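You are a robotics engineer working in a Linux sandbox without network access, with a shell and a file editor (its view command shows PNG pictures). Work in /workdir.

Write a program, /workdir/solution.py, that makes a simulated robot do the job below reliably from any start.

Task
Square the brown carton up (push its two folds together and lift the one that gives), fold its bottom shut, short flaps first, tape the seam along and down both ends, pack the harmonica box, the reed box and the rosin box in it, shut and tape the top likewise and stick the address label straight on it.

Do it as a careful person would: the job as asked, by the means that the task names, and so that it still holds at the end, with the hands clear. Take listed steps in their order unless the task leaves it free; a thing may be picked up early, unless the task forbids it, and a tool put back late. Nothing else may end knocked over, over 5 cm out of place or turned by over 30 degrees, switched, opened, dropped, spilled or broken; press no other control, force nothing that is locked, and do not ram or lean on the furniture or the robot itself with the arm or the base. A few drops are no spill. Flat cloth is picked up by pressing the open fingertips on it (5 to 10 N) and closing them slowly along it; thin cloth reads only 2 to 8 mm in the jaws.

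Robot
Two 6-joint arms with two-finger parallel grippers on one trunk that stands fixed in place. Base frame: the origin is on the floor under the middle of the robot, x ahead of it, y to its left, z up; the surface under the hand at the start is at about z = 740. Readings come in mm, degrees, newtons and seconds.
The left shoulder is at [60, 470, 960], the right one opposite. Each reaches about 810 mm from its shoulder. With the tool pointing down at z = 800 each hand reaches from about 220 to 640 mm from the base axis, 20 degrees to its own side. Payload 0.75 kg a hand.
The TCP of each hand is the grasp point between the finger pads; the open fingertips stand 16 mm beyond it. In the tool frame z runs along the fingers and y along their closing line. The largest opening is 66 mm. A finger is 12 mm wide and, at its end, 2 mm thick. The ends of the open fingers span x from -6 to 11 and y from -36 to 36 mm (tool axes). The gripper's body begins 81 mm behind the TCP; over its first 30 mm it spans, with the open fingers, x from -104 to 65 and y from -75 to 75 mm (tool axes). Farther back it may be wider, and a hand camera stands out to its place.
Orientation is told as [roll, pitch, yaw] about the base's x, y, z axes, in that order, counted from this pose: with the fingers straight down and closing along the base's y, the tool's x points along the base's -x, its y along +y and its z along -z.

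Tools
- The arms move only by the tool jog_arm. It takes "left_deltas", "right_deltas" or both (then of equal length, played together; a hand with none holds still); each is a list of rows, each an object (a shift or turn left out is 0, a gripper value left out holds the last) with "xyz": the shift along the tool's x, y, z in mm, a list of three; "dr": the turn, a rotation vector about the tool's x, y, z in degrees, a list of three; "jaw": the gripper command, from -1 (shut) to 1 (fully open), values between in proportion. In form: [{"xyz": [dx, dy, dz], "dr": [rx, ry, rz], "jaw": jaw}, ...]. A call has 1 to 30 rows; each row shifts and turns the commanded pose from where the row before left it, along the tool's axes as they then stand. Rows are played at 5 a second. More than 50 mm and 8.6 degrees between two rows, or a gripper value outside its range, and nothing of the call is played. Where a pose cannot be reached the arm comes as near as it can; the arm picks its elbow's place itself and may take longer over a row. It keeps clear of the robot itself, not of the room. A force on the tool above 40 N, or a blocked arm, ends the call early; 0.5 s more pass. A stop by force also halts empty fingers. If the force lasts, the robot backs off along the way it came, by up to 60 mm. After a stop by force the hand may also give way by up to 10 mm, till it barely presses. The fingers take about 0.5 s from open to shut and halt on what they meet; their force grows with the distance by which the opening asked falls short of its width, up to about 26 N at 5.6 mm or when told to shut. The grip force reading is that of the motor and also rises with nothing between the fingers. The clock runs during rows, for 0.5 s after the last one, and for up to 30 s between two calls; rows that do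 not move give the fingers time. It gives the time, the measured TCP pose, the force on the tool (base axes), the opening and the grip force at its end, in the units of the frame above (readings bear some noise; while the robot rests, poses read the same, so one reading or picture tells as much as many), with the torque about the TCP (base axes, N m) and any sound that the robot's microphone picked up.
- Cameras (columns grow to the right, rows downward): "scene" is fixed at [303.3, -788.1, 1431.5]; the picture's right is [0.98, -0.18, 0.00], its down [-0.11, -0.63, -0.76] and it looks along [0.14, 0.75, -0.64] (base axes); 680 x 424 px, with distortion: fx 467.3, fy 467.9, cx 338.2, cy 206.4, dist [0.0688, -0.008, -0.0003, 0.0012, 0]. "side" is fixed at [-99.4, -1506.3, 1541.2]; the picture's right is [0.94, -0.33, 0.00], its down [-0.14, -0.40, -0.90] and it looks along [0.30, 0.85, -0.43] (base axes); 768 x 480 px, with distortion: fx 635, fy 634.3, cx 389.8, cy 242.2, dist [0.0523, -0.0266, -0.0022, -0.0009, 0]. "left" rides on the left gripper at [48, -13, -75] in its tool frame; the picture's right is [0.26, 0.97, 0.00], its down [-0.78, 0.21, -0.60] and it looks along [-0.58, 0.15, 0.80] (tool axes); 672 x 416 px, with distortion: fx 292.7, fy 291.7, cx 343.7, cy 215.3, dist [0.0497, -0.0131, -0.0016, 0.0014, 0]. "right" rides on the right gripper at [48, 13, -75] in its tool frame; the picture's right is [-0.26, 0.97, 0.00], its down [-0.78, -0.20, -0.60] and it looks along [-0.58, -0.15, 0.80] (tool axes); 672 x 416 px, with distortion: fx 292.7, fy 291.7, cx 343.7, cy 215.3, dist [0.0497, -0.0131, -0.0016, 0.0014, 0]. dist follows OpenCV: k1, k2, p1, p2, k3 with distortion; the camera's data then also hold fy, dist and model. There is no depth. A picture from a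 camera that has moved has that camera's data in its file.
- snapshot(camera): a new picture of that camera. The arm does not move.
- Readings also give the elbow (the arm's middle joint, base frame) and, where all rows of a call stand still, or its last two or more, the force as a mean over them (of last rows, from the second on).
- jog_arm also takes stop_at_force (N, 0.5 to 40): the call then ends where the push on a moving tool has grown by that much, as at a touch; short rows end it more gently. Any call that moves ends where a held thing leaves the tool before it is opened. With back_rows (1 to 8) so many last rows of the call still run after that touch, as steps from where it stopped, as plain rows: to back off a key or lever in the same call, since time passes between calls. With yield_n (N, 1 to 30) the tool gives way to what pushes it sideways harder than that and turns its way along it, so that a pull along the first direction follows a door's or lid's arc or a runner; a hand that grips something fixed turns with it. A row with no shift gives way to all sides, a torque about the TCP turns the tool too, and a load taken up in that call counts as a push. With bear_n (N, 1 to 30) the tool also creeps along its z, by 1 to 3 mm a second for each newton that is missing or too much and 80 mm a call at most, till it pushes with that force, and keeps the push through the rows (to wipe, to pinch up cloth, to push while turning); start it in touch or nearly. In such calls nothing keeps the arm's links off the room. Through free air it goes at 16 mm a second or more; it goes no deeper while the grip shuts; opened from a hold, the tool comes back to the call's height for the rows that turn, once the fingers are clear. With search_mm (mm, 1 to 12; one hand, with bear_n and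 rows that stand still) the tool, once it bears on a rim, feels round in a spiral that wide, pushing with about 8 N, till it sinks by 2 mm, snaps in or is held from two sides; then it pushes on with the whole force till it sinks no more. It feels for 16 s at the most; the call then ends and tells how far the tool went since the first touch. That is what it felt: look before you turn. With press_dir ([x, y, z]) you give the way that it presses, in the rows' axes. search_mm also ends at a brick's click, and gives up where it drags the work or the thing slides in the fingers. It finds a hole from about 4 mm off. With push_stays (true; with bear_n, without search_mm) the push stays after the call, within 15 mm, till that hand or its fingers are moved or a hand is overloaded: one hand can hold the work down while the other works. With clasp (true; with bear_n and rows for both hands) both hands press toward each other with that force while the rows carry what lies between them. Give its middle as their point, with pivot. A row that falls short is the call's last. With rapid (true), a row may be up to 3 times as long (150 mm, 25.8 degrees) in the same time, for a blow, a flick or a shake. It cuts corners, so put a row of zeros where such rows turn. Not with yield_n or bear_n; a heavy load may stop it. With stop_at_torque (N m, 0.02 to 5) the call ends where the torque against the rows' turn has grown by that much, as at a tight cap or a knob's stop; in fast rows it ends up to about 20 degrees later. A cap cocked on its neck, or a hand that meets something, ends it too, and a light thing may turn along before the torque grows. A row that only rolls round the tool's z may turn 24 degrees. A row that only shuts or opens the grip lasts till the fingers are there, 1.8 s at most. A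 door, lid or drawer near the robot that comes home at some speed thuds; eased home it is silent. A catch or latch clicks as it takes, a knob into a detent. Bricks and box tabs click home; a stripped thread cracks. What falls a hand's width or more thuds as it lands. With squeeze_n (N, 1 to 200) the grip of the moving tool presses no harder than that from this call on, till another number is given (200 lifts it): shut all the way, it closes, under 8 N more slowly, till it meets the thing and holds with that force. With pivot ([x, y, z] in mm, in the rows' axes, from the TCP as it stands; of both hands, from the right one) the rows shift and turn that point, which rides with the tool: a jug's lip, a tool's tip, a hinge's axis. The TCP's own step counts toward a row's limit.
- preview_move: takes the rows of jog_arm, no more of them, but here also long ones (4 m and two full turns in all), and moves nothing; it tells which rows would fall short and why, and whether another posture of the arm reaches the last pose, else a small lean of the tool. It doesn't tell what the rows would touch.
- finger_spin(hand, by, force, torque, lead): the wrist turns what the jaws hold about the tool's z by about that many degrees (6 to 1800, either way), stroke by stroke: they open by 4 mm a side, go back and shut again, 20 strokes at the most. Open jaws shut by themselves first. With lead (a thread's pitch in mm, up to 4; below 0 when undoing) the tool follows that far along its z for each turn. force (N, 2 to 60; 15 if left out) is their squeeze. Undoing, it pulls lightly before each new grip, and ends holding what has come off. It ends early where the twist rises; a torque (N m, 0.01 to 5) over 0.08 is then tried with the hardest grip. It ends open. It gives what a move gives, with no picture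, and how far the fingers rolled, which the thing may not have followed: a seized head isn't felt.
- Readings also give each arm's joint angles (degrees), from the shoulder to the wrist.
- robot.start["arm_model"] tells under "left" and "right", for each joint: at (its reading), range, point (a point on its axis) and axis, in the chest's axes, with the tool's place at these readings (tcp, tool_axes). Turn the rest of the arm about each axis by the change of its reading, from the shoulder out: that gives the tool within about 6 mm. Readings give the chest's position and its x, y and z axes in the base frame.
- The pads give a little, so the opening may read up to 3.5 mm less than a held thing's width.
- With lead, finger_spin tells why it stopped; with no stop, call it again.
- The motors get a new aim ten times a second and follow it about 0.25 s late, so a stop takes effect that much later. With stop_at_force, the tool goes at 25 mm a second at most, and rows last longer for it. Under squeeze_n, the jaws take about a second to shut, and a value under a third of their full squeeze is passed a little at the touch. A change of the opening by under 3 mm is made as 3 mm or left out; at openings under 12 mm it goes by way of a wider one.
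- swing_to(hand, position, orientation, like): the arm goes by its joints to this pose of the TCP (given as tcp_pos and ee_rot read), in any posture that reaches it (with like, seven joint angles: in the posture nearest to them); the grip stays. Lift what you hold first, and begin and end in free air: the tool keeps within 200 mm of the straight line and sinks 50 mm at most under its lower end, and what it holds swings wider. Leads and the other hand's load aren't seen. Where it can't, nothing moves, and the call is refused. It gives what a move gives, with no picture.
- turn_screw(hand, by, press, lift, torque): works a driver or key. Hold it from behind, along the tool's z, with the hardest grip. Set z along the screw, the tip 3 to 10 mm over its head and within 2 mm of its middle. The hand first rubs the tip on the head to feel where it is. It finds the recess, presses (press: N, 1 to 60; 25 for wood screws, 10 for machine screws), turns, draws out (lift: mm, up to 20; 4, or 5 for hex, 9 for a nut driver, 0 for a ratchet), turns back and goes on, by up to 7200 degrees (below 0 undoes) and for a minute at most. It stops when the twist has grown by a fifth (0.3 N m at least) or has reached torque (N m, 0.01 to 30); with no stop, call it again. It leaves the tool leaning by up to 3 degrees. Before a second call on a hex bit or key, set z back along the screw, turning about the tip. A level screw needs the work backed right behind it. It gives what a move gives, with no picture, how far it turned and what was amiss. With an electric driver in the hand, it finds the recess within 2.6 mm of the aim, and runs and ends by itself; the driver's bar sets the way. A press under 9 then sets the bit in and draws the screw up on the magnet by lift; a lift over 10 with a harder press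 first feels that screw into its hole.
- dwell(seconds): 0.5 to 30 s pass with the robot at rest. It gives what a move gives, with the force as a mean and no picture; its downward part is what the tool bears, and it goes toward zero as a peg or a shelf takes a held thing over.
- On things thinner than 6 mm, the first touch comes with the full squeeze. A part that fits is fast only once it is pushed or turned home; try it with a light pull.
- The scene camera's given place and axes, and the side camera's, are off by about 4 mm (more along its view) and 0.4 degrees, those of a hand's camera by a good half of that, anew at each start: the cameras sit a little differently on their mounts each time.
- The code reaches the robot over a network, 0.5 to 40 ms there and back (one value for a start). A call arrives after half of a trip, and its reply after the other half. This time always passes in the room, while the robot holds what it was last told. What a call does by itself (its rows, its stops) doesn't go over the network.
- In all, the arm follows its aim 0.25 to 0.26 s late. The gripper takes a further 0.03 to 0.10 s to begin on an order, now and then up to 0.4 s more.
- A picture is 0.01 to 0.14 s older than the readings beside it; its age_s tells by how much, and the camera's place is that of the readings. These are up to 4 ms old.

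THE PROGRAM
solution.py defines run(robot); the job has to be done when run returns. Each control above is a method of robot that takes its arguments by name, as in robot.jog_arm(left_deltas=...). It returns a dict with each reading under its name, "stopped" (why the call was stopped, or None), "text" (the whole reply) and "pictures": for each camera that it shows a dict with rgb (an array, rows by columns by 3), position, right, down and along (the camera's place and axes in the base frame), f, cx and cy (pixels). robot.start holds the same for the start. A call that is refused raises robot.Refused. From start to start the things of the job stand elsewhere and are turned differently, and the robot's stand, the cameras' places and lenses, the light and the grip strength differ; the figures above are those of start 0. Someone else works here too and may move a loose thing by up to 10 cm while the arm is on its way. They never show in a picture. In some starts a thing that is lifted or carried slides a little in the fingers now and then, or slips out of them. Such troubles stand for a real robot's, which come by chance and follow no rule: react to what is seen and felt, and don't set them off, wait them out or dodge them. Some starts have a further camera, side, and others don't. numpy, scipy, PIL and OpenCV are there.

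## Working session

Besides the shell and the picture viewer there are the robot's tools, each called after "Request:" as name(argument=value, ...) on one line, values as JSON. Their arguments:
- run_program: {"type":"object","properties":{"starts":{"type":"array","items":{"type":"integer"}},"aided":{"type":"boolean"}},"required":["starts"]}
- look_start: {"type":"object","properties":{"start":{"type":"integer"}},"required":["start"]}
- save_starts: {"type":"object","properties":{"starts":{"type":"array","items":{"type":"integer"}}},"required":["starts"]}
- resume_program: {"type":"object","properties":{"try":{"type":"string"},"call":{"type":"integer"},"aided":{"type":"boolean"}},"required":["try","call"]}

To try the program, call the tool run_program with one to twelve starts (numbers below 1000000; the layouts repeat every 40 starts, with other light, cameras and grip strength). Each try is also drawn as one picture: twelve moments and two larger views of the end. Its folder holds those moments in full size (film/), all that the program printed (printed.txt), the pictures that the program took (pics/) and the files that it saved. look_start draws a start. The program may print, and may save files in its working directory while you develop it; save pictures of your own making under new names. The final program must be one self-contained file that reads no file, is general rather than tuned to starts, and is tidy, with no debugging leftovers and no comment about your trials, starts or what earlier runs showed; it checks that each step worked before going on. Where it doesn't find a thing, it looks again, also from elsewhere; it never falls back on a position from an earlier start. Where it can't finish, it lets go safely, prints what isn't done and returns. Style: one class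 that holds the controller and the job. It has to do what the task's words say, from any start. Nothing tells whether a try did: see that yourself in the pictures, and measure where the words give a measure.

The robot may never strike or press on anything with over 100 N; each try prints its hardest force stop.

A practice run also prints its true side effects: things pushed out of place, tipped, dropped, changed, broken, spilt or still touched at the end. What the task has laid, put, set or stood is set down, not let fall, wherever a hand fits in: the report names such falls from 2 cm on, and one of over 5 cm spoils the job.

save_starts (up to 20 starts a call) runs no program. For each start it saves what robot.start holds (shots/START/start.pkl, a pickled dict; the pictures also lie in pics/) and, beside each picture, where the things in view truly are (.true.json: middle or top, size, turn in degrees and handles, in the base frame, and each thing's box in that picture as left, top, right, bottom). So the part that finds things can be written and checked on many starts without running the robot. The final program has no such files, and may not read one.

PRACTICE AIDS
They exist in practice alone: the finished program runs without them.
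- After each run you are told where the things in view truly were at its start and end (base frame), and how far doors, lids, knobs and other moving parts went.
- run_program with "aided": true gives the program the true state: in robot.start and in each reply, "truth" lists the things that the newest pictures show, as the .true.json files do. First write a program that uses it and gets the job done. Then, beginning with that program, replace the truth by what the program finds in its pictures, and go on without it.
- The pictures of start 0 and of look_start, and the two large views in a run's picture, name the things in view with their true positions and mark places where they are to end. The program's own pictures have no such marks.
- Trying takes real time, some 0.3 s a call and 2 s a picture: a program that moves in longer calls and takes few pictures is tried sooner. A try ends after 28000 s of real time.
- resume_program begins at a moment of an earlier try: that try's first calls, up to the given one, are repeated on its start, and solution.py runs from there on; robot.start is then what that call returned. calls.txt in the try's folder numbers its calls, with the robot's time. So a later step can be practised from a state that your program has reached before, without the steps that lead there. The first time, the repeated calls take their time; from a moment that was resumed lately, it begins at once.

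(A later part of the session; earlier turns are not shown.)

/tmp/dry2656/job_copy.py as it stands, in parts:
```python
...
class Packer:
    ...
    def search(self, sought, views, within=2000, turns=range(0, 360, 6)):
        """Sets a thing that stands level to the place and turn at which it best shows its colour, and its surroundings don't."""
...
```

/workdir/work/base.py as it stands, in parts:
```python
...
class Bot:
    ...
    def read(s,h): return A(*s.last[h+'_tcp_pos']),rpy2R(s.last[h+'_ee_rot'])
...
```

View /workdir/work/c1.png

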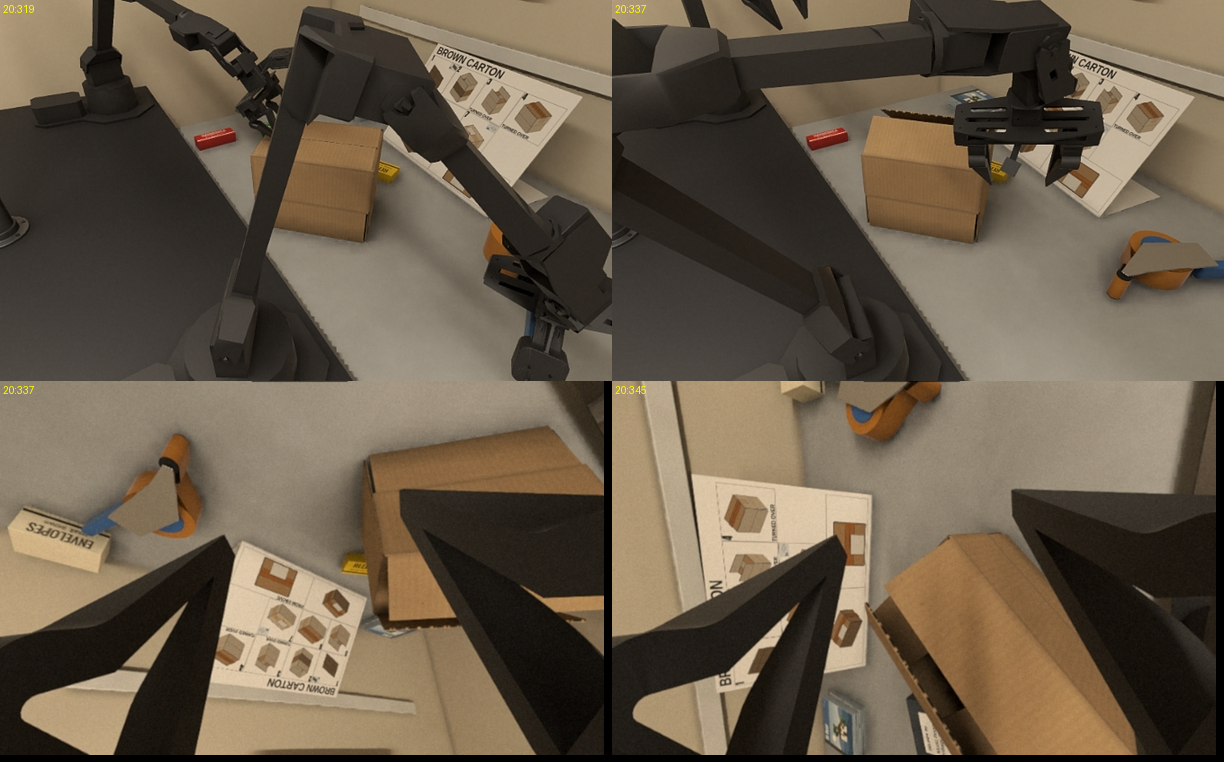

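```bash
cd /workdir; python3 - <<'E'
import glob,re
n=0;g=0
for f in sorted(glob.glob('runs/0[3-9]*/log.txt')):
    t=open(f).read()
    if 'SURVEY' not in t: continue
    lifts=t.count('\nlifted'); n+=1; g+=lifts>0
    k=0
    for sec in t.split('\n== '):
        k+=len(re.findall(r'\n(?:gripped|lifted) ',sec))
        if 'left the tool' in sec or 'slipped' in sec:
            m=re.search(r'STOP #(\d+) stopped in row (\d+)',sec); last=re.findall(r'\n(\w+) #(\d+)',sec)
            print(f.split('/')[1],sec.split('\n')[0][-32:],'grasp no',k,m and m.groups(),last[-1:] ,'thud' in sec)
print(n,g)
E
sed -n 1,400p work/src/35_survey.py | sed -n '/def look/,$p'
```

```text
057_start17 #337 t=639 09:29 tape the bottom grasp no 3 ('366', '18') [('held', '351')] False
057_start2 38 t=865 09:35 pack the reed box grasp no 5 ('455', '8') [('end', '465')] False
058_start12 #490 t=922 11:58 tape the bottom grasp no 5 ('521', '11') [('both', '504')] False
058_start16 s12 #352 t=649 11:51 recover grasp no 4 None [] False
058_start16 s13 #358 t=668 11:51 recover grasp no 4 ('359', '1') [] False
058_start25 2 #608 t=1140 12:01 tape the top grasp no 7 ('641', '14') [('both', '622')] False
059_start14 8 t=970 13:36 pack the rosin box grasp no 8 ('526', '7') [('gripped', '525')] False
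068_start16 8:56 put the harmonica box aside grasp no 2 ('86', '8') [('gripped', '85')] False
068_start20 #286 t=597 19:04 tape the bottom grasp no 2 ('321', '10') [('lifted', '319')] True
51 43
    def look(self, hand, target, sights):
        """Takes a picture of target with a hand's camera, from the best of sights: azimuth, tilt and distance."""
        place, axes = self.mount[hand]

        def way(azimuth, tilt, reach, roll):
            sight = lean(azimuth, tilt, roll)
            tool = sight @ rz(90) @ rx(-10) @ axes.T
            return [(target - reach * sight[:, 2] - tool @ place, tool)]

        options = [(*sight, roll) for sight in sights for roll in (0, 45, -45, 90, -90)]
        self.ready_one(hand, way, options)
        return self.snap(hand)

    def looks(self, target, hands, aside=0):
        """Pictures of target from the hands, with open fingers, and from the fixed cameras."""
        if any(self.gap(hand) < 60 for hand in hands):
            self.grip({hand: OPENING for hand in hands})
        views = []
        for hand in hands:
            azimuth = heading(target - SHOULDER[hand]) + aside
            views.append(self.look(hand, target, [(azimuth + by, tilt, 470) for by in (0, -15, 15) for tilt in (35, 48)]))
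        return views + self.fixed_views()

    def identify(self, guesses, views):
        """The guess that fits the pictures best, once it is fitted; None if none fits, even after a search. The first
        guess, which is the likeliest, wins a near tie."""
        def merit(entry):
            return entry[1].agreement + 0.04 * (entry[0] is guesses[0])

        def best_of(tries):
            for _, each in tries:
                self.fit([each], views)
            return max(tries, key=merit)

        for within in (0, 150, 2000):
            tries = [(each, moved(each, each.frame)) for each in guesses]
            for _, each in tries if within else ():
                self.search(each, views, within, sorted(range(-88, 90, 4), key=abs))
            best = best_of(tries)
            rivals = [(each, moved(each, best[1].frame)) for each in guesses if each.shape is best[1].shape is not box_shape]
            if rivals[1:]:
                best = max(best, best_of(rivals), key=merit)
            if best[1].agreement > 0.5:
                return best[1]
        return None

    def locate(self, name, *guesses, hands=HANDS):
        """Looks at a thing, if need be from several sides. It is expected as one of guesses, or else as it last was."""
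        guesses = guesses or [self.things[name]]
        self.register(name, guesses[0])
        frame, views = guesses[0].frame, []
        for aside in (0, 35, -35):
            views += self.looks(frame[0] + frame[1] @ np.vstack(guesses[0].shape(*guesses[0].extras)).mean(axis=0), hands, aside)
            found = self.identify(guesses, views)
            if found:
                self.register(name, found)
                return found
        raise RuntimeError(f"the {name} isn't found")

    def glance(self, name, *hands):
        """Looks at a thing from where the hands are, and gives its place."""
        found = self.identify([self.things[name]], [self.snap(hand) for hand in hands] + self.fixed_views())
        if found:
            self.register(name, found)
        return self.things[name].frame

    def confirm(self, name, *hands):
        """Checks that a thing has stayed in its place, and gives this. Raises if it hasn't."""
        before = self.things[name].frame
        if any(apart(self.glance(name, *hands), before) > (12, 8)):
            raise RuntimeError(f"the {name} has moved")
        return self.things[name].frame

    def in_hand(self, hand, spread):
        """Looks how what a hand holds lies in it, and gives the hand's pose in its frame."""
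        known = self.things[self.holds[hand]]
        held = thing(known.shape, known.colour, placed(self.pose(hand), seen_from(self.grasp[hand], ORIGIN)), (), spread)
        self.fit([held], [self.snap(camera) for camera in self.skew])
        if held.agreement < 0.3:
            raise RuntimeError(f"the {self.holds[hand]} isn't seen in the {hand} hand")
        return seen_from(held.frame, self.pose(hand))

    def hope_for(self, shape=None, frame=None, extras=None):
        """Notes a way in which the step in hand may leave the carton."""
        now = self.things["carton"]
        self.hoped.append(thing(shape or now.shape, "brown", frame or now.frame, now.extras if extras is None else extras))

    def review(self):
        """Looks at what has become of the carton."""
        hoped, self.hoped = self.hoped, []
        self.locate("carton", *hoped, self.things["carton"])

    def survey(self):
        """Looks the table over, finds the things, and learns from their outlines how the arms and cameras are off."""
        self.room["unseen"] = block((500, 0, 780), (900, 1500, 80)) + block((820, -250, 880), (400, 700, 300))
        self.travel(RIGHT, REST)
        views = []
        for jitter in (0, 5):
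            for hand in HANDS:
                for q in SURVEY[hand]:
                    self.travel(hand, q + jitter * vec(1, -1, -1, 1, 1, 1))
                    views.append(self.snap(hand))
                self.travel(hand, REST)
            views += self.fixed_views()
            if self.find_all(views):
                break
        else:
            raise RuntimeError("not all things were found")
        del self.room["unseen"]
        self.home = self.things["gun"].frame
        self.map_table(views)

    def find_all(self, views):
        self.learn_grey(views)
        flat = thing(flat_shape, "brown", level(0, 0, TABLE, 0))
        self.search(flat, views, turns=range(0, 180, 4))
        flats = [thing(flat_shape, "brown", (flat.frame[0], flat.frame[1] @ rz(about))) for about in (0, 180)]
        for each in flats:
            self.fit([each], views, (25, 18, 12, 8, 5, 4), calibrate=True)
        found = {"carton": max(flats, key=lambda each: each.agreement)}
        self.fit([found["carton"]], views, (12, 8, 5), calibrate=True)
        for name, size in ITEMS.items():
            found[name] = self.find(small_box(name, ORIGIN, size[2]), views, twins=(0, 90))
        found["gun"] = self.find(thing(gun_shape, "blue", level(0, 0, TABLE + 29, 0)), views)
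        found["label"] = label = self.find(thing(label_shape, "white", level(0, 0, TABLE + 75, 0)), views)
        label.frame = level(*label.frame[0], wrap(yaw_of(label.frame), 180))
        self.fit(list(found.values()), views, (5, 4, 3), calibrate=True)
        for name, each in found.items():
            self.register(name, each)
        return min(each.agreement for each in found.values()) > 0.45

    def map_table(self, views):
        """Finds the bare table and its near edge, and takes whatever else stands at its far side as an obstacle."""
        colours = np.array([self.from_above(view, view.balanced, TABLE) for view in views])
        sight = np.array([self.from_above(view, view.hidden, TABLE, 1) == 0 for view in views])
        shade = colours.mean(axis=3)
        grey = sight & (np.ptp(colours, axis=3) < 0.07 * shade) & (np.abs(shade - 1) < 0.35)
        bare = cv2.medianBlur((grey.sum(axis=0) > 0.3 * sight.sum(axis=0)).astype(np.uint8), 5)
        blue = np.ma.median(np.ma.array(colours[..., 2], mask=~sight), axis=0)  # the table is bluer than the floor
        xs, ys = GRID[1:-1, 0, 0], GRID[0, 1:-1, 1]
        rise = np.ma.median(blue[2:] - blue[:-2], axis=1)
        self.edge = xs[np.argmax(rise * (xs > 180) * (xs < 400))]
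        fall = np.ma.median((blue[:, :-2] - blue[:, 2:])[1:-1][np.abs(xs - self.edge - 150) < 140], axis=0)
        self.end = ys[np.argmax(fall * (ys > 330))]
        known = [box for name in self.things for box in self.room[name]]
        other = [(x, y) for x, y in GRID[1::3, 1::3][cv2.dilate(bare, np.ones((5, 5)))[1::3, 1::3] == 0]
                 if x > self.edge + 400 and room_between(vec((x, y, TABLE, 0)), known) > 45]
        self.room["clutter"] = [box for middle in range(-700, 461, 60)
                                for box in block((190 + min([x for x, y in other if abs(y - middle) <= 30] + [900]), middle, 880), (400, 60, 280))]
```

```bash
cd /workdir; ls; ls work work/src; wc -l work/src/*
```

```text
pics
runs
shots
solution.py
start0
work
work:
__pycache__
base.py
bot.py
bot_old.py
build.sh
c1.png
c2.png
c3.png
cal1.py
cal2.py
cal3.py
cal4.py
cal5.py
cal6.py
case.py
des1.py
des2.py
des3.py
des4.py
design.py
dev.py
dev_v1.py
dry.py
dryall
e11.py
e12.py
e13.py
ed.py
edge.py
film.py
final.py
geo.pkl
gunrect.py
gunx.py
inhand.py
lay.py
lay2.py
lay3.py
layouts.pkl
lg
m1.png
m2.png
maps.py
mont.py
pic.py
plotl.py
rect.py
sag.py
sec
see.py
sq.py
src
src_v1
src_v2
src_v3
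src_v4
src_v5
src_v6
strip.py
surv_0.pkl
surv_10.pkl
surv_14.pkl
surv_19.pkl
surv_2.pkl
surv_20.pkl
surv_21.pkl
surv_25.pkl
surv_36.pkl
surv_39.pkl
surv_6.pkl
surv_8.pkl
survviews.py
t1.py
tapes.py
top40.py
tr.py
trk.py
tx.py
views.pkl

work/src:
00_head.py
10_geom.py
11_moves.py
12_shapes.py
20_ctl.py
30_see.py
35_survey.py
40_plan.py
50_square.py
52_stand.py
55_clasp.py
58_pack.py
60_fold.py
70_tape.py
80_label.py
90_job.py
    53 work/src/00_head.py
   238 work/src/10_geom.py
   125 work/src/11_moves.py
   153 work/src/12_shapes.py
   312 work/src/20_ctl.py
   127 work/src/30_see.py
   170 work/src/35_survey.py
   188 work/src/40_plan.py
    67 work/src/50_square.py
    34 work/src/52_stand.py
    61 work/src/55_clasp.py
   135 work/src/58_pack.py
    92 work/src/60_fold.py
   132 work/src/70_tape.py
   111 work/src/80_label.py
   122 work/src/90_job.py
  2120 total
```

```bash
cd /workdir; cat work/src/70_tape.py; cat solution.py
```

```text
    # ---- Taping

    def take_gun(self, grasp):
        """Takes the gun, which lies on its side, by its handle."""
        self.handled, gun = "gun", self.things["gun"].frame
        self.grip({RIGHT: OPENING})
        self.ready_one(RIGHT, lambda: [shifted(placed(gun, grasp), up * UP) for up in (80, 0)], ignore=("gun",), gap=50)
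        self.go(RIGHT, shifted(placed(self.confirm("gun", RIGHT), grasp), 35 * UP))
        gun = self.confirm("gun", RIGHT)
        tool = placed(gun, grasp)
        self.grip({RIGHT: 50})
        self.go(RIGHT, tool, step=8)
        self.settle({RIGHT: tool})
        self.grip({RIGHT: 0}, squeeze_n=200)
        self.take(RIGHT, "gun", 23, seen_from(gun, self.pose(RIGHT)), GUN, 4.5)
        self.go(RIGHT, shifted(tool, 30 * UP), shifted(tool, 110 * UP), step=8)
        self.show("lifted", ("scene",))

    def put_back(self, hand, place=None):
        """Lays what a hand holds where it was taken from, or at place; or as near to this as it can."""
        def way(x, about):
            frame = placed(shifted(place or self.things[self.holds[hand]].frame, (x, 0, 0)), level(0, 0, 0, about))
            return [shifted(frame, up * UP) for up in (90, 45, 0)]

        def reached(route):
            return self.best_score(hand, lambda: [placed(pose, self.grasp[hand]) for pose in route[:2]]) > 0

        route = next(filter(reached, itertools.starmap(way, itertools.product((0, 12, -12, 30, 60), (0, 8, -8)))), way(0, 0))
        self.ready_one(hand, lambda: [placed(pose, self.grasp[hand]) for pose in route[:2]])
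        self.set_down(hand, route, min(self.gap(hand) + 28, OPENING))

    def move_gun(self, place):
        self.take_gun(self.moving_grasp(self.things["gun"].frame, place) or MOVING_GRASPS[0])
        self.put_back(RIGHT, place)
        self.confirm("gun", RIGHT)

    def steady(self, top):
        """Presses the shut left fingertips on the far flap, so that the carton stays in place. Gives the pose above that spot."""
        def way(*hold):
            return [placed(top, tip_at((-10, 60 + height / 2, 2 + height), lean(*hold))) for height in (40, 0)]

        self.grip({LEFT: 0})
        (above, on), _ = self.ready_one(LEFT, way, itertools.product((-45, -60, -75), (50, 60), (0, 180)), ignore=("carton",))
        self.go(LEFT, on, pressing(LEFT, on, -15 * UP), step=6)
        return above

    def plan_strip(self, top, grasp, force):
        """The stretches of a strip with the gun as square to both ends as the arm can hold it: so it twists least in the fingers."""
        def fits(*pitches):
            found = self.chain({RIGHT: sum(taping(top, grasp, *pitches), [])}, self.aimed, 20, 5)
            return found and all(q[2] > 20 and self.clearance(RIGHT, q, ("carton",), fingers=False) > 6 for q in found[0][RIGHT])

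        high = next(filter(fits, range(128, 96, -4)), 96)
        for low in range(14, 33, 2):
            if fits(high, low):
                self.note("pitches", high, low)
                return taping(top, grasp, high, low, force)
        raise RuntimeError("the gun doesn't reach along the seam")

    def roll(self, *poses):
        """Takes the gun along poses, and tells whether tape was heard to unwind."""
        before = len(self.heard)
        self.go(RIGHT, *poses, step=5, hold=1)
        self.note("heard", self.heard[before:])
        return "rip" in self.heard[before:]

    def tape(self):
        """Holds the flaps shut with the left hand, and tapes up the right end, along the seam and down the left end."""
        top = self.hold_shut()
        self.take_gun(TAPING_GRASP)
        score, path = self.rate(RIGHT, sum(taping(top, self.grasp[RIGHT]), []), ("carton",))
        self.note("taping score", score)
        if score < 0:
            raise RuntimeError("the gun doesn't reach along the seam")
        self.travel(RIGHT, path[0])
        for force in (4.5, 5.5, 7):
            # The gun's weight swivels it between the pads, by four fifths of what the pictures make of it.
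            grasp = between(self.grasp[RIGHT], self.in_hand(RIGHT, (5, 1, 5, 1, 6, 1)), 6)[4]
            top = self.glance("carton")
            up, first, second, down, cut = self.plan_strip(top, grasp, force)
            self.go(RIGHT, up[0])
            self.settle({RIGHT: up[0]})
            if self.roll(*up[1:]):
                self.show("on"); self.roller(top, grasp)
                break
            self.note("NO RIP")
            self.go(RIGHT, shifted(up[3], 30 * top[1][:, 0]), up[0], step=8)
        else:
            raise RuntimeError("the tape doesn't stick")
        self.heard = []
        self.roll(*first)
        self.show("half"); self.roller(top, grasp)
        self.go(LEFT, shifted(self.pose(LEFT), 15 * UP), placed(top, tip_at((-130, 30, 60), lean(-10, 45, 0))), step=10)
        above = self.steady(top)
        self.roll(*second)
        whole = "snap" not in self.heard
        for deeper in (0, 5):
            self.go(RIGHT, down[0], step=8)
            sticks = self.roll(*[shifted(pose, deeper * top[1][:, 0]) for pose in down[1:3]])
            self.show("second"); self.roller(top, grasp)
            self.go(RIGHT, down[3], step=6)
            if sticks:
                break
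            self.note("NO RIP LEFT")
        self.go(RIGHT, *cut, step=10)
        self.go(LEFT, above, step=10)
        self.put_back(RIGHT)
        self.review()
        self.check_tape()
        if not whole:
            raise RuntimeError("the strip isn't whole")

    def check_tape(self):
        """Looks along the seam from both ends. Raises unless the flaps are shut and the tape runs down both ends."""
        carton = self.things["carton"]
        if min(carton.extras) < 75:
            raise RuntimeError("the flaps have sprung open")
        for hand in HANDS:
            end, azimuth = SIDE[hand], yaw_of(carton.frame) + 90 + 90 * SIDE[hand]
            view = self.look(hand, carton.frame[0] + carton.frame[1] @ (end * 70, 0, 0),
                             [(azimuth + by, tilt, 300) for by in (0, -25, 25, -45, 45) for tilt in (40, 55)])
            for xs, zs in ((np.arange(10, 115, 5), (2,)), ((LENGTH,), np.arange(-32, -7, 4))):
                on, beside = (self.brownness(view, carried(carton.frame, lattice(end * vec(*xs), ys, zs))) for ys in ((-8, 8), (-55, 55)))
                self.note("tape", hand, np.percentile(on, (20, 50)) * 100, np.percentile(beside, (50, 90)) * 100)
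                if np.percentile(on, 20) < np.median(beside) + 0.025:
                    raise RuntimeError(f"the tape is missing at the {hand} end")

    def brownness(self, view, balls):
        """How deep the colour is at these points: the tape's is deeper than the card's."""
        colours = sample(view.balanced, project(view, self.eye(view), balls[:, :3])[None])[0]
        return 1 - colours[:, 2] / (colours[:, 0] + 0.01)
import sys; sys.path.insert(0,'/workdir/work')
from tx import *
def run(robot):
    b=resumed(robot,TX)
    try:
        top0=b.begin(); end=LENGTH+11; log('grip',b.last['right_grasp_force'])
        def dabs(p,F,D,zs=(-40,-27,-14,-2)): return [w for z in zs for w in ((end+5,z+2,p),(end,z,p,-F,D))]
        def roll(p,F): return [(end,-44,p,-F),(end,-22,p,-F),(end,0,p,-F),(end,8,p,-F)]
        for y,name,p,L in [(0,'dab %s'%(k,),k[0],dabs(*k,zs=(-36,-23,-10,2))) for k in ((124,4.5,3),(112,3,2),(112,6.5,5),(124,6.5,5),(124,3,3),(100,4.5,4),(112,4.5,5))]:
            top=placed(top0,level(0,y,0,0)); log('--',name)
            if not b.chain({RIGHT:[b.rolling(top,end+22,20,100),b.rolling(top,end+22,-44,p)]},b.aimed,20,5): log('no reach'); continue
            b.go(RIGHT,b.rolling(top,end+22,20,100),b.rolling(top,end+22,-44,p),step=10); b.settle({RIGHT:b.rolling(top,end+22,-44,p)}); b.heard=[]
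            for w in L:
                b.go(RIGHT,b.rolling(top,*w),step=5,hold=1)
                if len(w)>3: b.probe(top,str(w).replace(' ',''))
            b.go(RIGHT,*[b.rolling(top,*w) for w in ([(end+5,4,p),(end+3,22,p)] if 'dab' in name else [(end,22,p,-3)])+[(LENGTH-6,21,p),(LENGTH-15,19,p),(LENGTH-17,14,p,0,4.5),(LENGTH-50,14,p-15,0,5)]],step=5,hold=1); log('top',b.heard); b.heard=[]
            b.go(RIGHT,b.rolling(top,LENGTH-50,90,100),b.rolling(top,end+22,70,100),step=10); log('lift',b.heard); b.heard=[]
            if y: b.call('snapshot',camera='scene'); b.call('snapshot',camera='side' if 'side' in b.skew else 'scene')
    except Exception: log(traceback.format_exc()[-700:])
```

```bash
cd /workdir/work/src; cat 00_head.py 11_moves.py 12_shapes.py
```

```text
"""Squares a flat carton, tapes its bottom, packs three boxes, tapes its top and labels it."""
import contextlib
import itertools
import math
import re
from types import SimpleNamespace

import cv2
import numpy as np
from scipy.sparse.csgraph import dijkstra
from scipy.spatial.transform import Rotation

JOB = ("square the carton", "fold the short bottom flaps", "tape the bottom", "turn the carton over", "pack the reed box",
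       "pack the harmonica box", "pack the rosin box", "fold the short top flaps", "tape the top", "lay the label on",
       "press the label down")
# Lengths are in mm, angles in degrees. A pose is a pair (position, axes as columns).
TABLE = 740.0
LEFT, RIGHT = HANDS = ("left", "right")
SIDE, OTHER = {LEFT: -1, RIGHT: 1}, {LEFT: RIGHT, RIGHT: LEFT}
SHOULDER = {LEFT: np.array([60.0, 470, 960]), RIGHT: np.array([60.0, -470, 960])}
UPPER_ARM, FOREARM, HAND, ELBOW_OFFSET = 305.9, 300.0, 199.8, 11.31
LIMITS = np.array([[-175.0, 175], [-104, 70], [2, 178], [-175, 175], [-105, 126], [-175, 175]])
FRICTION_LAG = np.array([0.27, 0.5, 0.48, 0.15, 0.15, 0.33])
SOFTNESS = np.array([0.8, 0.32, 0.31, 0.7, 0.4, 2.5])  # degrees that a joint gives for each N m
FLANGE = np.array([[0.0, 0, 1], [0, 1, 0], [-1, 0, 0]])
DOWN = np.diag([-1.0, 1, -1])
UP = np.array([0.0, 0, 1])
ORIGIN = np.zeros(3), np.eye(3)
OPENING = 66.0
# Half sizes of the squared carton: along its seam, across it, up its walls and up to the edges of its open flaps.
LENGTH, BREADTH, WALL, TALL = 123.5, 88.5, 50.5, 137.0
UPRIGHT = 102.5  # the height of its walls' tops when it stands on its shut bottom
LABEL_PLACE = 40  # how far from the seam the label's middle is to lie
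ITEMS = {"reed box": (85, 52, 26), "harmonica box": (115, 40, 30), "rosin box": (55, 45, 28)}
ITEM_COLOURS = {"reed box": "yellow", "harmonica box": "red", "rosin box": "green"}
# The tape gun in its own frame, x from its handle to its nose: its roller's middle, and all of it as balls.
ROLLER = np.array([141.5, -49.5, 0])
GUN = np.array([(x, -16.5, 0, 19) for x in (-140, -110, -80)] + [(38, 9.5, 0, 58), (100, -30, 0, 32), (141.5, -49.5, 0, 27)])
GUN_BOXES = (((-84, -16.5, -7), (138, 24, 44)), ((38, 9.5, 0), (104, 104, 54)), ((118, -28, 0), (72, 68, 58)))
FEEDER_BOXES = (((27, 0, -38), (122, 122, 76)), ((-44, 0, 0), (28, 78, 4)))  # in the label's frame
# Colours, after division by the table's: the direction and the length of (red - green, green - blue).
HUES = {"brown": (50, 0.3), "red": (8, 0.65), "yellow": (76, 0.75), "green": (142, 0.42), "blue": (237, 0.43)}
CELL = 6
GRID = np.stack(np.meshgrid(np.arange(100.0, 860, CELL), np.arange(-800.0, 560, CELL), indexing="ij"), axis=2)
# How far an arm's joints and shoulder may be off their readings, and the places and axes of fixed and hand cameras.
ARM_SPREAD = np.array([0.8, 0.3, 0.35, 2.5, 1.5, 2.6, 4, 1.2, 1.6])
SKEW_SPREAD = np.array([[4, 4, 8, 0.4, 0.4, 0.4], [1.6, 1.6, 3.5, 0.2, 0.2, 0.15]])
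# Joint angles: at rest, and those from which the hand cameras survey the table with the wrists turned in many ways.
REST = np.array([0.0, -30, 115, 0, 70, 0])
SURVEY = {LEFT: ((72, 18, 71, -38, 67, -122), (71, 30, 49, -51, 104, -137), (51, 20, 97, 98, 28, 14), (37, 46, 42, 42, 90, -33),
                 (13, 21, 92, 84, 62, 101), (-7, 8, 88, 51, 99, 29), (-6, -16, 116, 42, 56, 131)),
          RIGHT: ((67, 34, 58, -24, 101, 100), (76, 7, 104, -54, 86, -85), (56, -5, 140, -74, 62, -67), (-18, 12, 130, 71, 88, -11),
                  (-48, -1, 97, 53, 90, 103), (-57, -27, 134, 56, 61, 91), (-35, -23, 108, -1, 77, -139))}
# The right hand's poses in the gun's frame.
TAPING_GRASP = vec(-38, -16.5, -3), lean(0, 45, 180)
MOVING_GRASPS = [(vec(-38, -16.5, -3), lean(0, tilt, roll)) for tilt, roll in ((33, 0), (45, 180), (20, 0), (45, 0), (33, 180))]


def taping(top, grasp, high=96, low=32, force=0):
    """The right hand's poses for a strip of tape: up the right end at the pitch high, over its corner to the seam's middle,
    to the left corner, down the left end at the pitch low, and for the cut. Each is told by the roller's x along the seam
    and z over the flaps, the gun's pitch and the push."""
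    def rolling(x, z, pitch, along=0, down=0):
        axes = ry(pitch) @ rx(90)
        pose = placed(placed(top, (vec(x, 0, z) - axes @ ROLLER, axes)), grasp)
        return pressing(RIGHT, pose, top[1] @ vec(along, 0, -down), (ROLLER - grasp[0]) @ grasp[1])

    end = LENGTH + 11
    stretches = ([(end + 24, -44, high), (end, -44, high), (end, -44, high, -force), (end, 6, high, -force)],
                 [(end, 22, high, -3), (LENGTH - 6, 21, high), (LENGTH - 15, 19, high), (LENGTH - 17, 14, high, 0, 4.5),
                  (LENGTH - 60, 14, high / 2 + 44, 0, 6.5), (5, 14, 88, 0, 7)],
                 [(20 - LENGTH, 14, 78, 0, 7), (-LENGTH, 13, 75, 0, 5), (-end - 4, 16, 60)],
                 [(-end - 8, 0, low - 5), (3 - end, 0, low - 5, 5.5), (3 - end, -42, low, 5.5), (-end - 8, -42, low)],
                 [(-end - 10, -44, 66), (-end - 25, -30, 70), (-end - 40, 75, 70)])
    return [[rolling(*step) for step in steps] for steps in stretches]


# ---- The hands' poses for squaring, told from the flat carton's left fold: x along it, y away from the carton

LEFT_FOLD = level(-205, 0, 0, 90)
TUBE = level(-85, 0, BREADTH, 0)  # the squared carton's middle, told from the flat one's
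SHIFT = 45  # how far the opening carton is slid to the right, away from the left hand


def stop(roll, push=0.35, slid=0, back=0, up=0):
    """The left fingertips on the table against the left fold."""
    return tip_at((-14 * push, 2 - 10 * push - slid + back, up - 4), lean(-85, 33 + slid / 3.5, roll))


def poke(angle, push, back=0, up=0):
    """The right fingertips' corner against the right fold, which is raised by angle."""
    tool = lean(np.interp(angle, (10, 45), (65, 80)), np.interp(angle, (10, 50), (40, 45)))
    return tip_at((-6 * push, -240 - 171 * cos(angle) + 26 * push * cos(angle / 2) - back,
                   171 * sin(angle) - 26 * push * sin(angle / 2) + up - 0.5), tool)


def fork(roll, angle, slid=0, push=0.35, back=0, up=0):
    """The open right fingers astride the raised fold."""
    tool = lean(90, 18, roll)
    lower = vec(0, -240 - slid - 170 * cos(angle) - 3 * sin(angle) + 20 * cos(max(angle, 72)) / sin(max(angle, 72)),
                170 * sin(angle) - 14)
    upright = np.interp(angle, (70, 82), (0, 1))
    press = (1 - upright) * 26 * push * vec(-0.2, cos(angle / 2), -0.35 * sin(angle / 2)) + upright * vec(0, 1, -7)
    return lower + press + vec(0, 33 * cos(18) - back, 33 * sin(18) + up) - tool @ vec(2, 0, 16), tool


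def stopping(roll):
    return [stop(roll, 0, 0, 12, 40), stop(roll, 0, 0, 12, 4), stop(roll, 0, SHIFT, 0, 4)]


def poking():
    return [poke(0, 0, 12, 70), poke(0, 0, 10), poke(30, 0), poke(65, 0)]


def forking(roll, angle=14):
    return [fork(roll, angle, 0, 0, 30, 70), fork(roll, angle, 0, 0, 25, 8), fork(roll, 45), fork(roll, 70),
            fork(roll, 70, SHIFT), fork(roll, 100, SHIFT), fork(roll, 138, SHIFT)]


def drag_holds(*tilts):
    """The pads grip the better, the more steeply the fingers stand."""
    return list(itertools.product(tilts, (0, 90, -90, 180)))


SLIDES = [vec(x, y, 0) for x in range(-120, 121, 15) for y in range(-120, 151, 15)]  # how the flat carton may be shifted to turn it
TURNING_SPOTS = [vec(95, y, 1) for y in (45, -45)]  # where two hands may press on the shut carton to turn it


# ---- The left hand's poses on the carton's flaps, and either hand's on the label

def on_tube(box, along, tilt, roll, back=0):
    """Pinching a long flap of the open tube by its free edge; box is the tube's middle, with z toward that end."""
    tool = lean(0, tilt, roll)
    flap = placed(box, (vec(0, BREADTH - 2, WALL), rx(-8)))
    return placed(flap, (vec(along, 0, TALL - WALL - 11) - back * tool[:, 2], tool))


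TUBE_HOLDS = [(*spot, roll) for spot in ((-55, 50), (-70, 40), (-70, 30), (-85, 50)) for roll in (0, 180)]


def on_flap(top, side, angle, tilt, roll, back=0):
    """Pinching the near (-1) or the far (1) long flap, which is turned in by angle: by its left edge, or steeply from above."""
    flap = placed(top, (vec(0, side * (BREADTH - 1.75), 0), rx(side * angle)))
    if tilt < 55:
        return placed(flap, backed((vec(-70, 0, 74), lean(0, tilt, roll)), back))
    return placed(flap, (vec(-LENGTH + 14 - back, 0, 64), lean(0, tilt, roll)))


def on_label(label, pinch, tilt, back=0, up=0):
    """Pinching the label: pinch is the fingertips' x and y on it, the way that they point, and the hand's roll."""
    x, y, azimuth, roll = pinch
    tool = lean(azimuth, tilt, roll)
    return placed(label, (vec(x, y, up) - back * rz(azimuth)[:, 0] - tool @ vec(2, 0, 16), tool))


def pinch_of(grasp):
    """The pinch by which a hand holds the label, from its pose in the label's frame."""
    return *(grasp[0] + grasp[1] @ (2, 0, 16))[:2], heading(grasp[1][:, 2]), math.copysign(90, grasp[1][2, 1])


def peeling(label, pinch, tilt):
    return [on_label(label, pinch, tilt, *step) for step in ((34, 25), (24, 0), (0, 0), (0, 30), (24, 100))]


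def label_place(top, hand, side):
    return placed(top, level(0, LABEL_PLACE * side, 0, 90 + 90 * SIDE[hand]))


def laying(label, pinch):
    return [on_label(label, pinch, 60, *step) for step in ((0, 120), (0, 100), (0, 12), (0, 8), (40, 8), (70, 90))]


def pinning(label, *hold):
    """The other hand's shut fingertips over and on the label's free end."""
    return [placed(label, tip_at((25, 0, height), lean(*hold))) for height in (52, 2)]


PINNING_HOLDS = list(itertools.product((180, 135, -135, 90, -90), (35, 50), (0, 90, -90, 180)))


# ---- The shapes of things, as lists of convex solids in their own frames

def cuboid(xs, ys, zs):
    return np.array(list(itertools.product(xs, ys, zs)), float)


def drum(x, y, radius, zs):
    return np.array([(x + radius * cos(a), y + radius * sin(a), z) for a in range(0, 360, 15) for z in zs])


def panels(angle, upper, lower):
    """The walls and flaps of the standing carton about its middle, from its near wall round by the right one."""
    slant = 170 * vec(cos(angle), sin(angle), 0)
    corners = [vec(-120, -85, 0), vec(120, -85, 0), vec(120, -85, 0) + slant, vec(-120, -85, 0) + slant]
    solids = []
    for k, (length, half, direction) in enumerate(((240, WALL, 0), (170, 47, angle), (240, WALL, 180), (170, 47, angle + 180))):
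        parts = [cuboid((0, length), (-3.5, 0), (-half, half))]
        for end, fold in ((1, upper[k]), (-1, lower[k])):
            flap = cuboid((3, length - 3), (-1.75, 1.75), (0, end * 86)) @ rx(-end * fold).T
            parts.append(flap + (0, -1.75, end * half))
        solids += [corners[k] + solid @ rz(direction).T for solid in parts]
    return solids


def flat_shape():
    """What is seen of the flat carton from above, about the middle of its underside."""
    def plate(xs, ys):
        return np.array([(x, y, np.interp(x, (-205, -35), (7, 13))) for x in xs for y in ys])

    return ([plate((-205, -35), (-47, 47)), plate((-35, 205), (-WALL, WALL))]
            + [solid for s in (-1, 1) for solid in (plate((-202, -38), (47 * s, 133 * s)), plate((-32, 202), (WALL * s, 136.5 * s)),
                                                    cuboid((-202, -38), (125 * s, 136.5 * s), (3.5,)))])


def tube_shape(angle):
    return [solid @ rx(90).T + TUBE[0] for solid in panels(angle, (0,) * 4, (0,) * 4)]


def upturned_shape(*flaps):
    return [solid - WALL * UP for solid in panels(90, flaps, (0,) * 4)]


def upright_shape(*flaps):
    return [solid - WALL * UP for solid in panels(90, flaps, (90,) * 4)]


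def box_shape(*size):
    return [cuboid(*[(0.4 - length / 2, length / 2 - 0.4) for length in size])]


def gun_shape():
    """The blue parts of the tape gun: its handle and the hub of its roll."""
    return [cuboid((-153, -24), (-26.5, -6.5), (-14, 14)), drum(38, 9.5, 37, (24,))]


def label_shape():
    return [cuboid((-57, 57), (-38, 38), (0,))]


def thing(shape, colour, frame, extras=(), spread=(50, 50, 0, 0, 0, 30)):
    """Something to find. spread tells how far it may be shifted along and turned about its own axes from frame.
    Of its shape's extras, the angles of the carton's walls and of its open flaps are found as well."""
    loose = [shape is tube_shape or shape is not box_shape and angle < 75 for angle in extras]
    return SimpleNamespace(shape=shape, colour=colour, frame=frame, extras=vec(*extras), agreement=0,
                           spread=vec(*spread, *25 * vec(*loose)))


def moved(known, frame):
    return thing(known.shape, known.colour, frame, known.extras)


def small_box(name, frame, height):
    """One of the small boxes on the table under frame, lying so that it has this height."""
    size = [length for length in ITEMS[name] if length != height] + [height]
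    return thing(box_shape, ITEM_COLOURS[name], level(*frame[0][:2], TABLE + height / 2, yaw_of(frame)), size)


def footprint(box, frame, margin=0):
    return carried(frame, rim_of(box.extras[0] / 2, box.extras[1] / 2 + margin, (0,)))


# ---- Pictures

def project(view, eye, points):
    """The pixels at which a camera sees points."""
    local = (points - eye[0]) @ eye[1]
    x, y = (local[:, :2] / np.maximum(local[:, 2:], 1)).T
    k1, k2, p1, p2, k3 = view.distortion
    square = np.minimum(x * x + y * y, 3)
    gain = 1 + square * (k1 + square * (k2 + square * k3))
    return view.centre + view.focal * np.column_stack([x * gain + 2 * p1 * x * y + p2 * (square + 2 * x * x),
                                                      y * gain + 2 * p2 * x * y + p1 * (square + 2 * y * y)])


def sample(image, pixels, beyond=0):
    """An image's values at an array of rows of pixels."""
    return cv2.remap(image, np.clip(pixels, -99, 9999).astype(np.float32), None, cv2.INTER_LINEAR, borderValue=(beyond,) * 3)


def likeness(view, colour):
    """An image that is about 1 where a picture has a colour, and 0 or less where it is grey or has another hue."""
    if colour not in view.likeness:
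        red, green, blue = cv2.split(view.balanced)
        if colour == "white":
            view.likeness[colour] = 2 * np.minimum(np.minimum(red, green), blue) - 2
        else:
            hue, strength = HUES[colour]
            along = (red - green) * cos(hue) + (green - blue) * sin(hue)
            across = cv2.blur((red - green) * sin(hue) - (green - blue) * cos(hue), (3, 3))
            view.likeness[colour] = np.maximum(along - 3 * np.maximum(np.abs(across) - 0.04 - 0.2 * along, 0), -0.03) / strength
            if colour in ITEM_COLOURS.values():  # the print on the small boxes is filled in
                view.likeness[colour] = cv2.morphologyEx(view.likeness[colour], cv2.MORPH_CLOSE, np.ones((9, 9)))
    return view.likeness[colour]


def outline(solids, eye, spacing):
    """Points on the outline of solids as eye sees them: for each two corners, and how far it lies from one to the other."""
    local = (np.vstack(solids) - eye[0]) @ eye[1]
    flat = local[:, :2] / np.maximum(local[:, 2:], 1)
    firsts = np.cumsum([0] + [len(solid) for solid in solids])
    rings = [a + cv2.convexHull(flat[a:b].astype(np.float32), returnPoints=False)[:, 0]
             for a, b in zip(firsts, firsts[1:]) if local[a:b, 2].min() > 20]
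    found = [(i, j, (k + 0.5) / count) for ring in rings for i, j in zip(ring, np.roll(ring, -1))
             for count in [min(round(np.linalg.norm(flat[j] - flat[i]) / spacing + 0.3), 20)] for k in range(count)]
    i, j, share = np.array(found).reshape(-1, 3).T
    i, j = i.astype(int), j.astype(int)
    seen = local[i] + share[:, None] * (local[j] - local[i])
    outward = (flat[j] - flat[i])[:, ::-1] * (1, -1)
    beside = seen[:, :2] / seen[:, 2:] + 0.25 * spacing * outward / np.linalg.norm(outward, axis=1, keepdims=True)
    free = np.ones(len(i), bool)
    for ring in rings:
        sides = flat[np.roll(ring, -1)] - flat[ring]
        free &= (((beside[:, None] - flat[ring]) * sides[:, ::-1] * (1, -1)).sum(axis=2) > 0).any(axis=1)
    return i[free], j[free], share[free, None]


def edges(view, colour, pixels, outward, reach):
    """For each pixel how far outward the colour ends most sharply, whether it does end, and whether it is in sight."""
    steps = np.arange(-reach - 2, reach + 2.1, 0.5)
    lines = pixels[:, None] + outward[:, None] * steps[:, None]
    values, hidden = sample(likeness(view, colour), lines), sample(view.hidden, lines, 1) > 0
    barred = sample(0 * view.hidden, lines, 1) > 0 if colour == "white" or reach <= 3 else hidden
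    values = np.minimum(values, 1.4)
    drop = (values[:, 1:-7] + values[:, 2:-6] + values[:, 3:-5] - values[:, 5:-3] - values[:, 6:-2] - values[:, 7:-1]) / 3
    clean = (values[:, 8:] < 0.55 * values[:, :-8]) & ~barred[:, 8:] & ~barred[:, :-8]
    best = np.clip(np.argmax(drop * clean * (1 - 0.4 * np.abs(steps[4:-4]) / reach), axis=1), 1, drop.shape[1] - 2)
    rows = np.arange(len(best))
    before, at, after = (drop[rows, best + k] for k in (-1, 0, 1))
    fine = np.clip(0.5 * (before - after) / np.minimum(before - 2 * at + after, -1e-6), -1, 1)
    away, found, middle = steps[4 + best] + 0.5 * fine, clean[rows, best] & (at > 0.12), len(steps) // 2
    return away, found, ~hidden[:, middle - 4:middle + 5].any(axis=1) | found & (np.abs(away) < 1.5)
```

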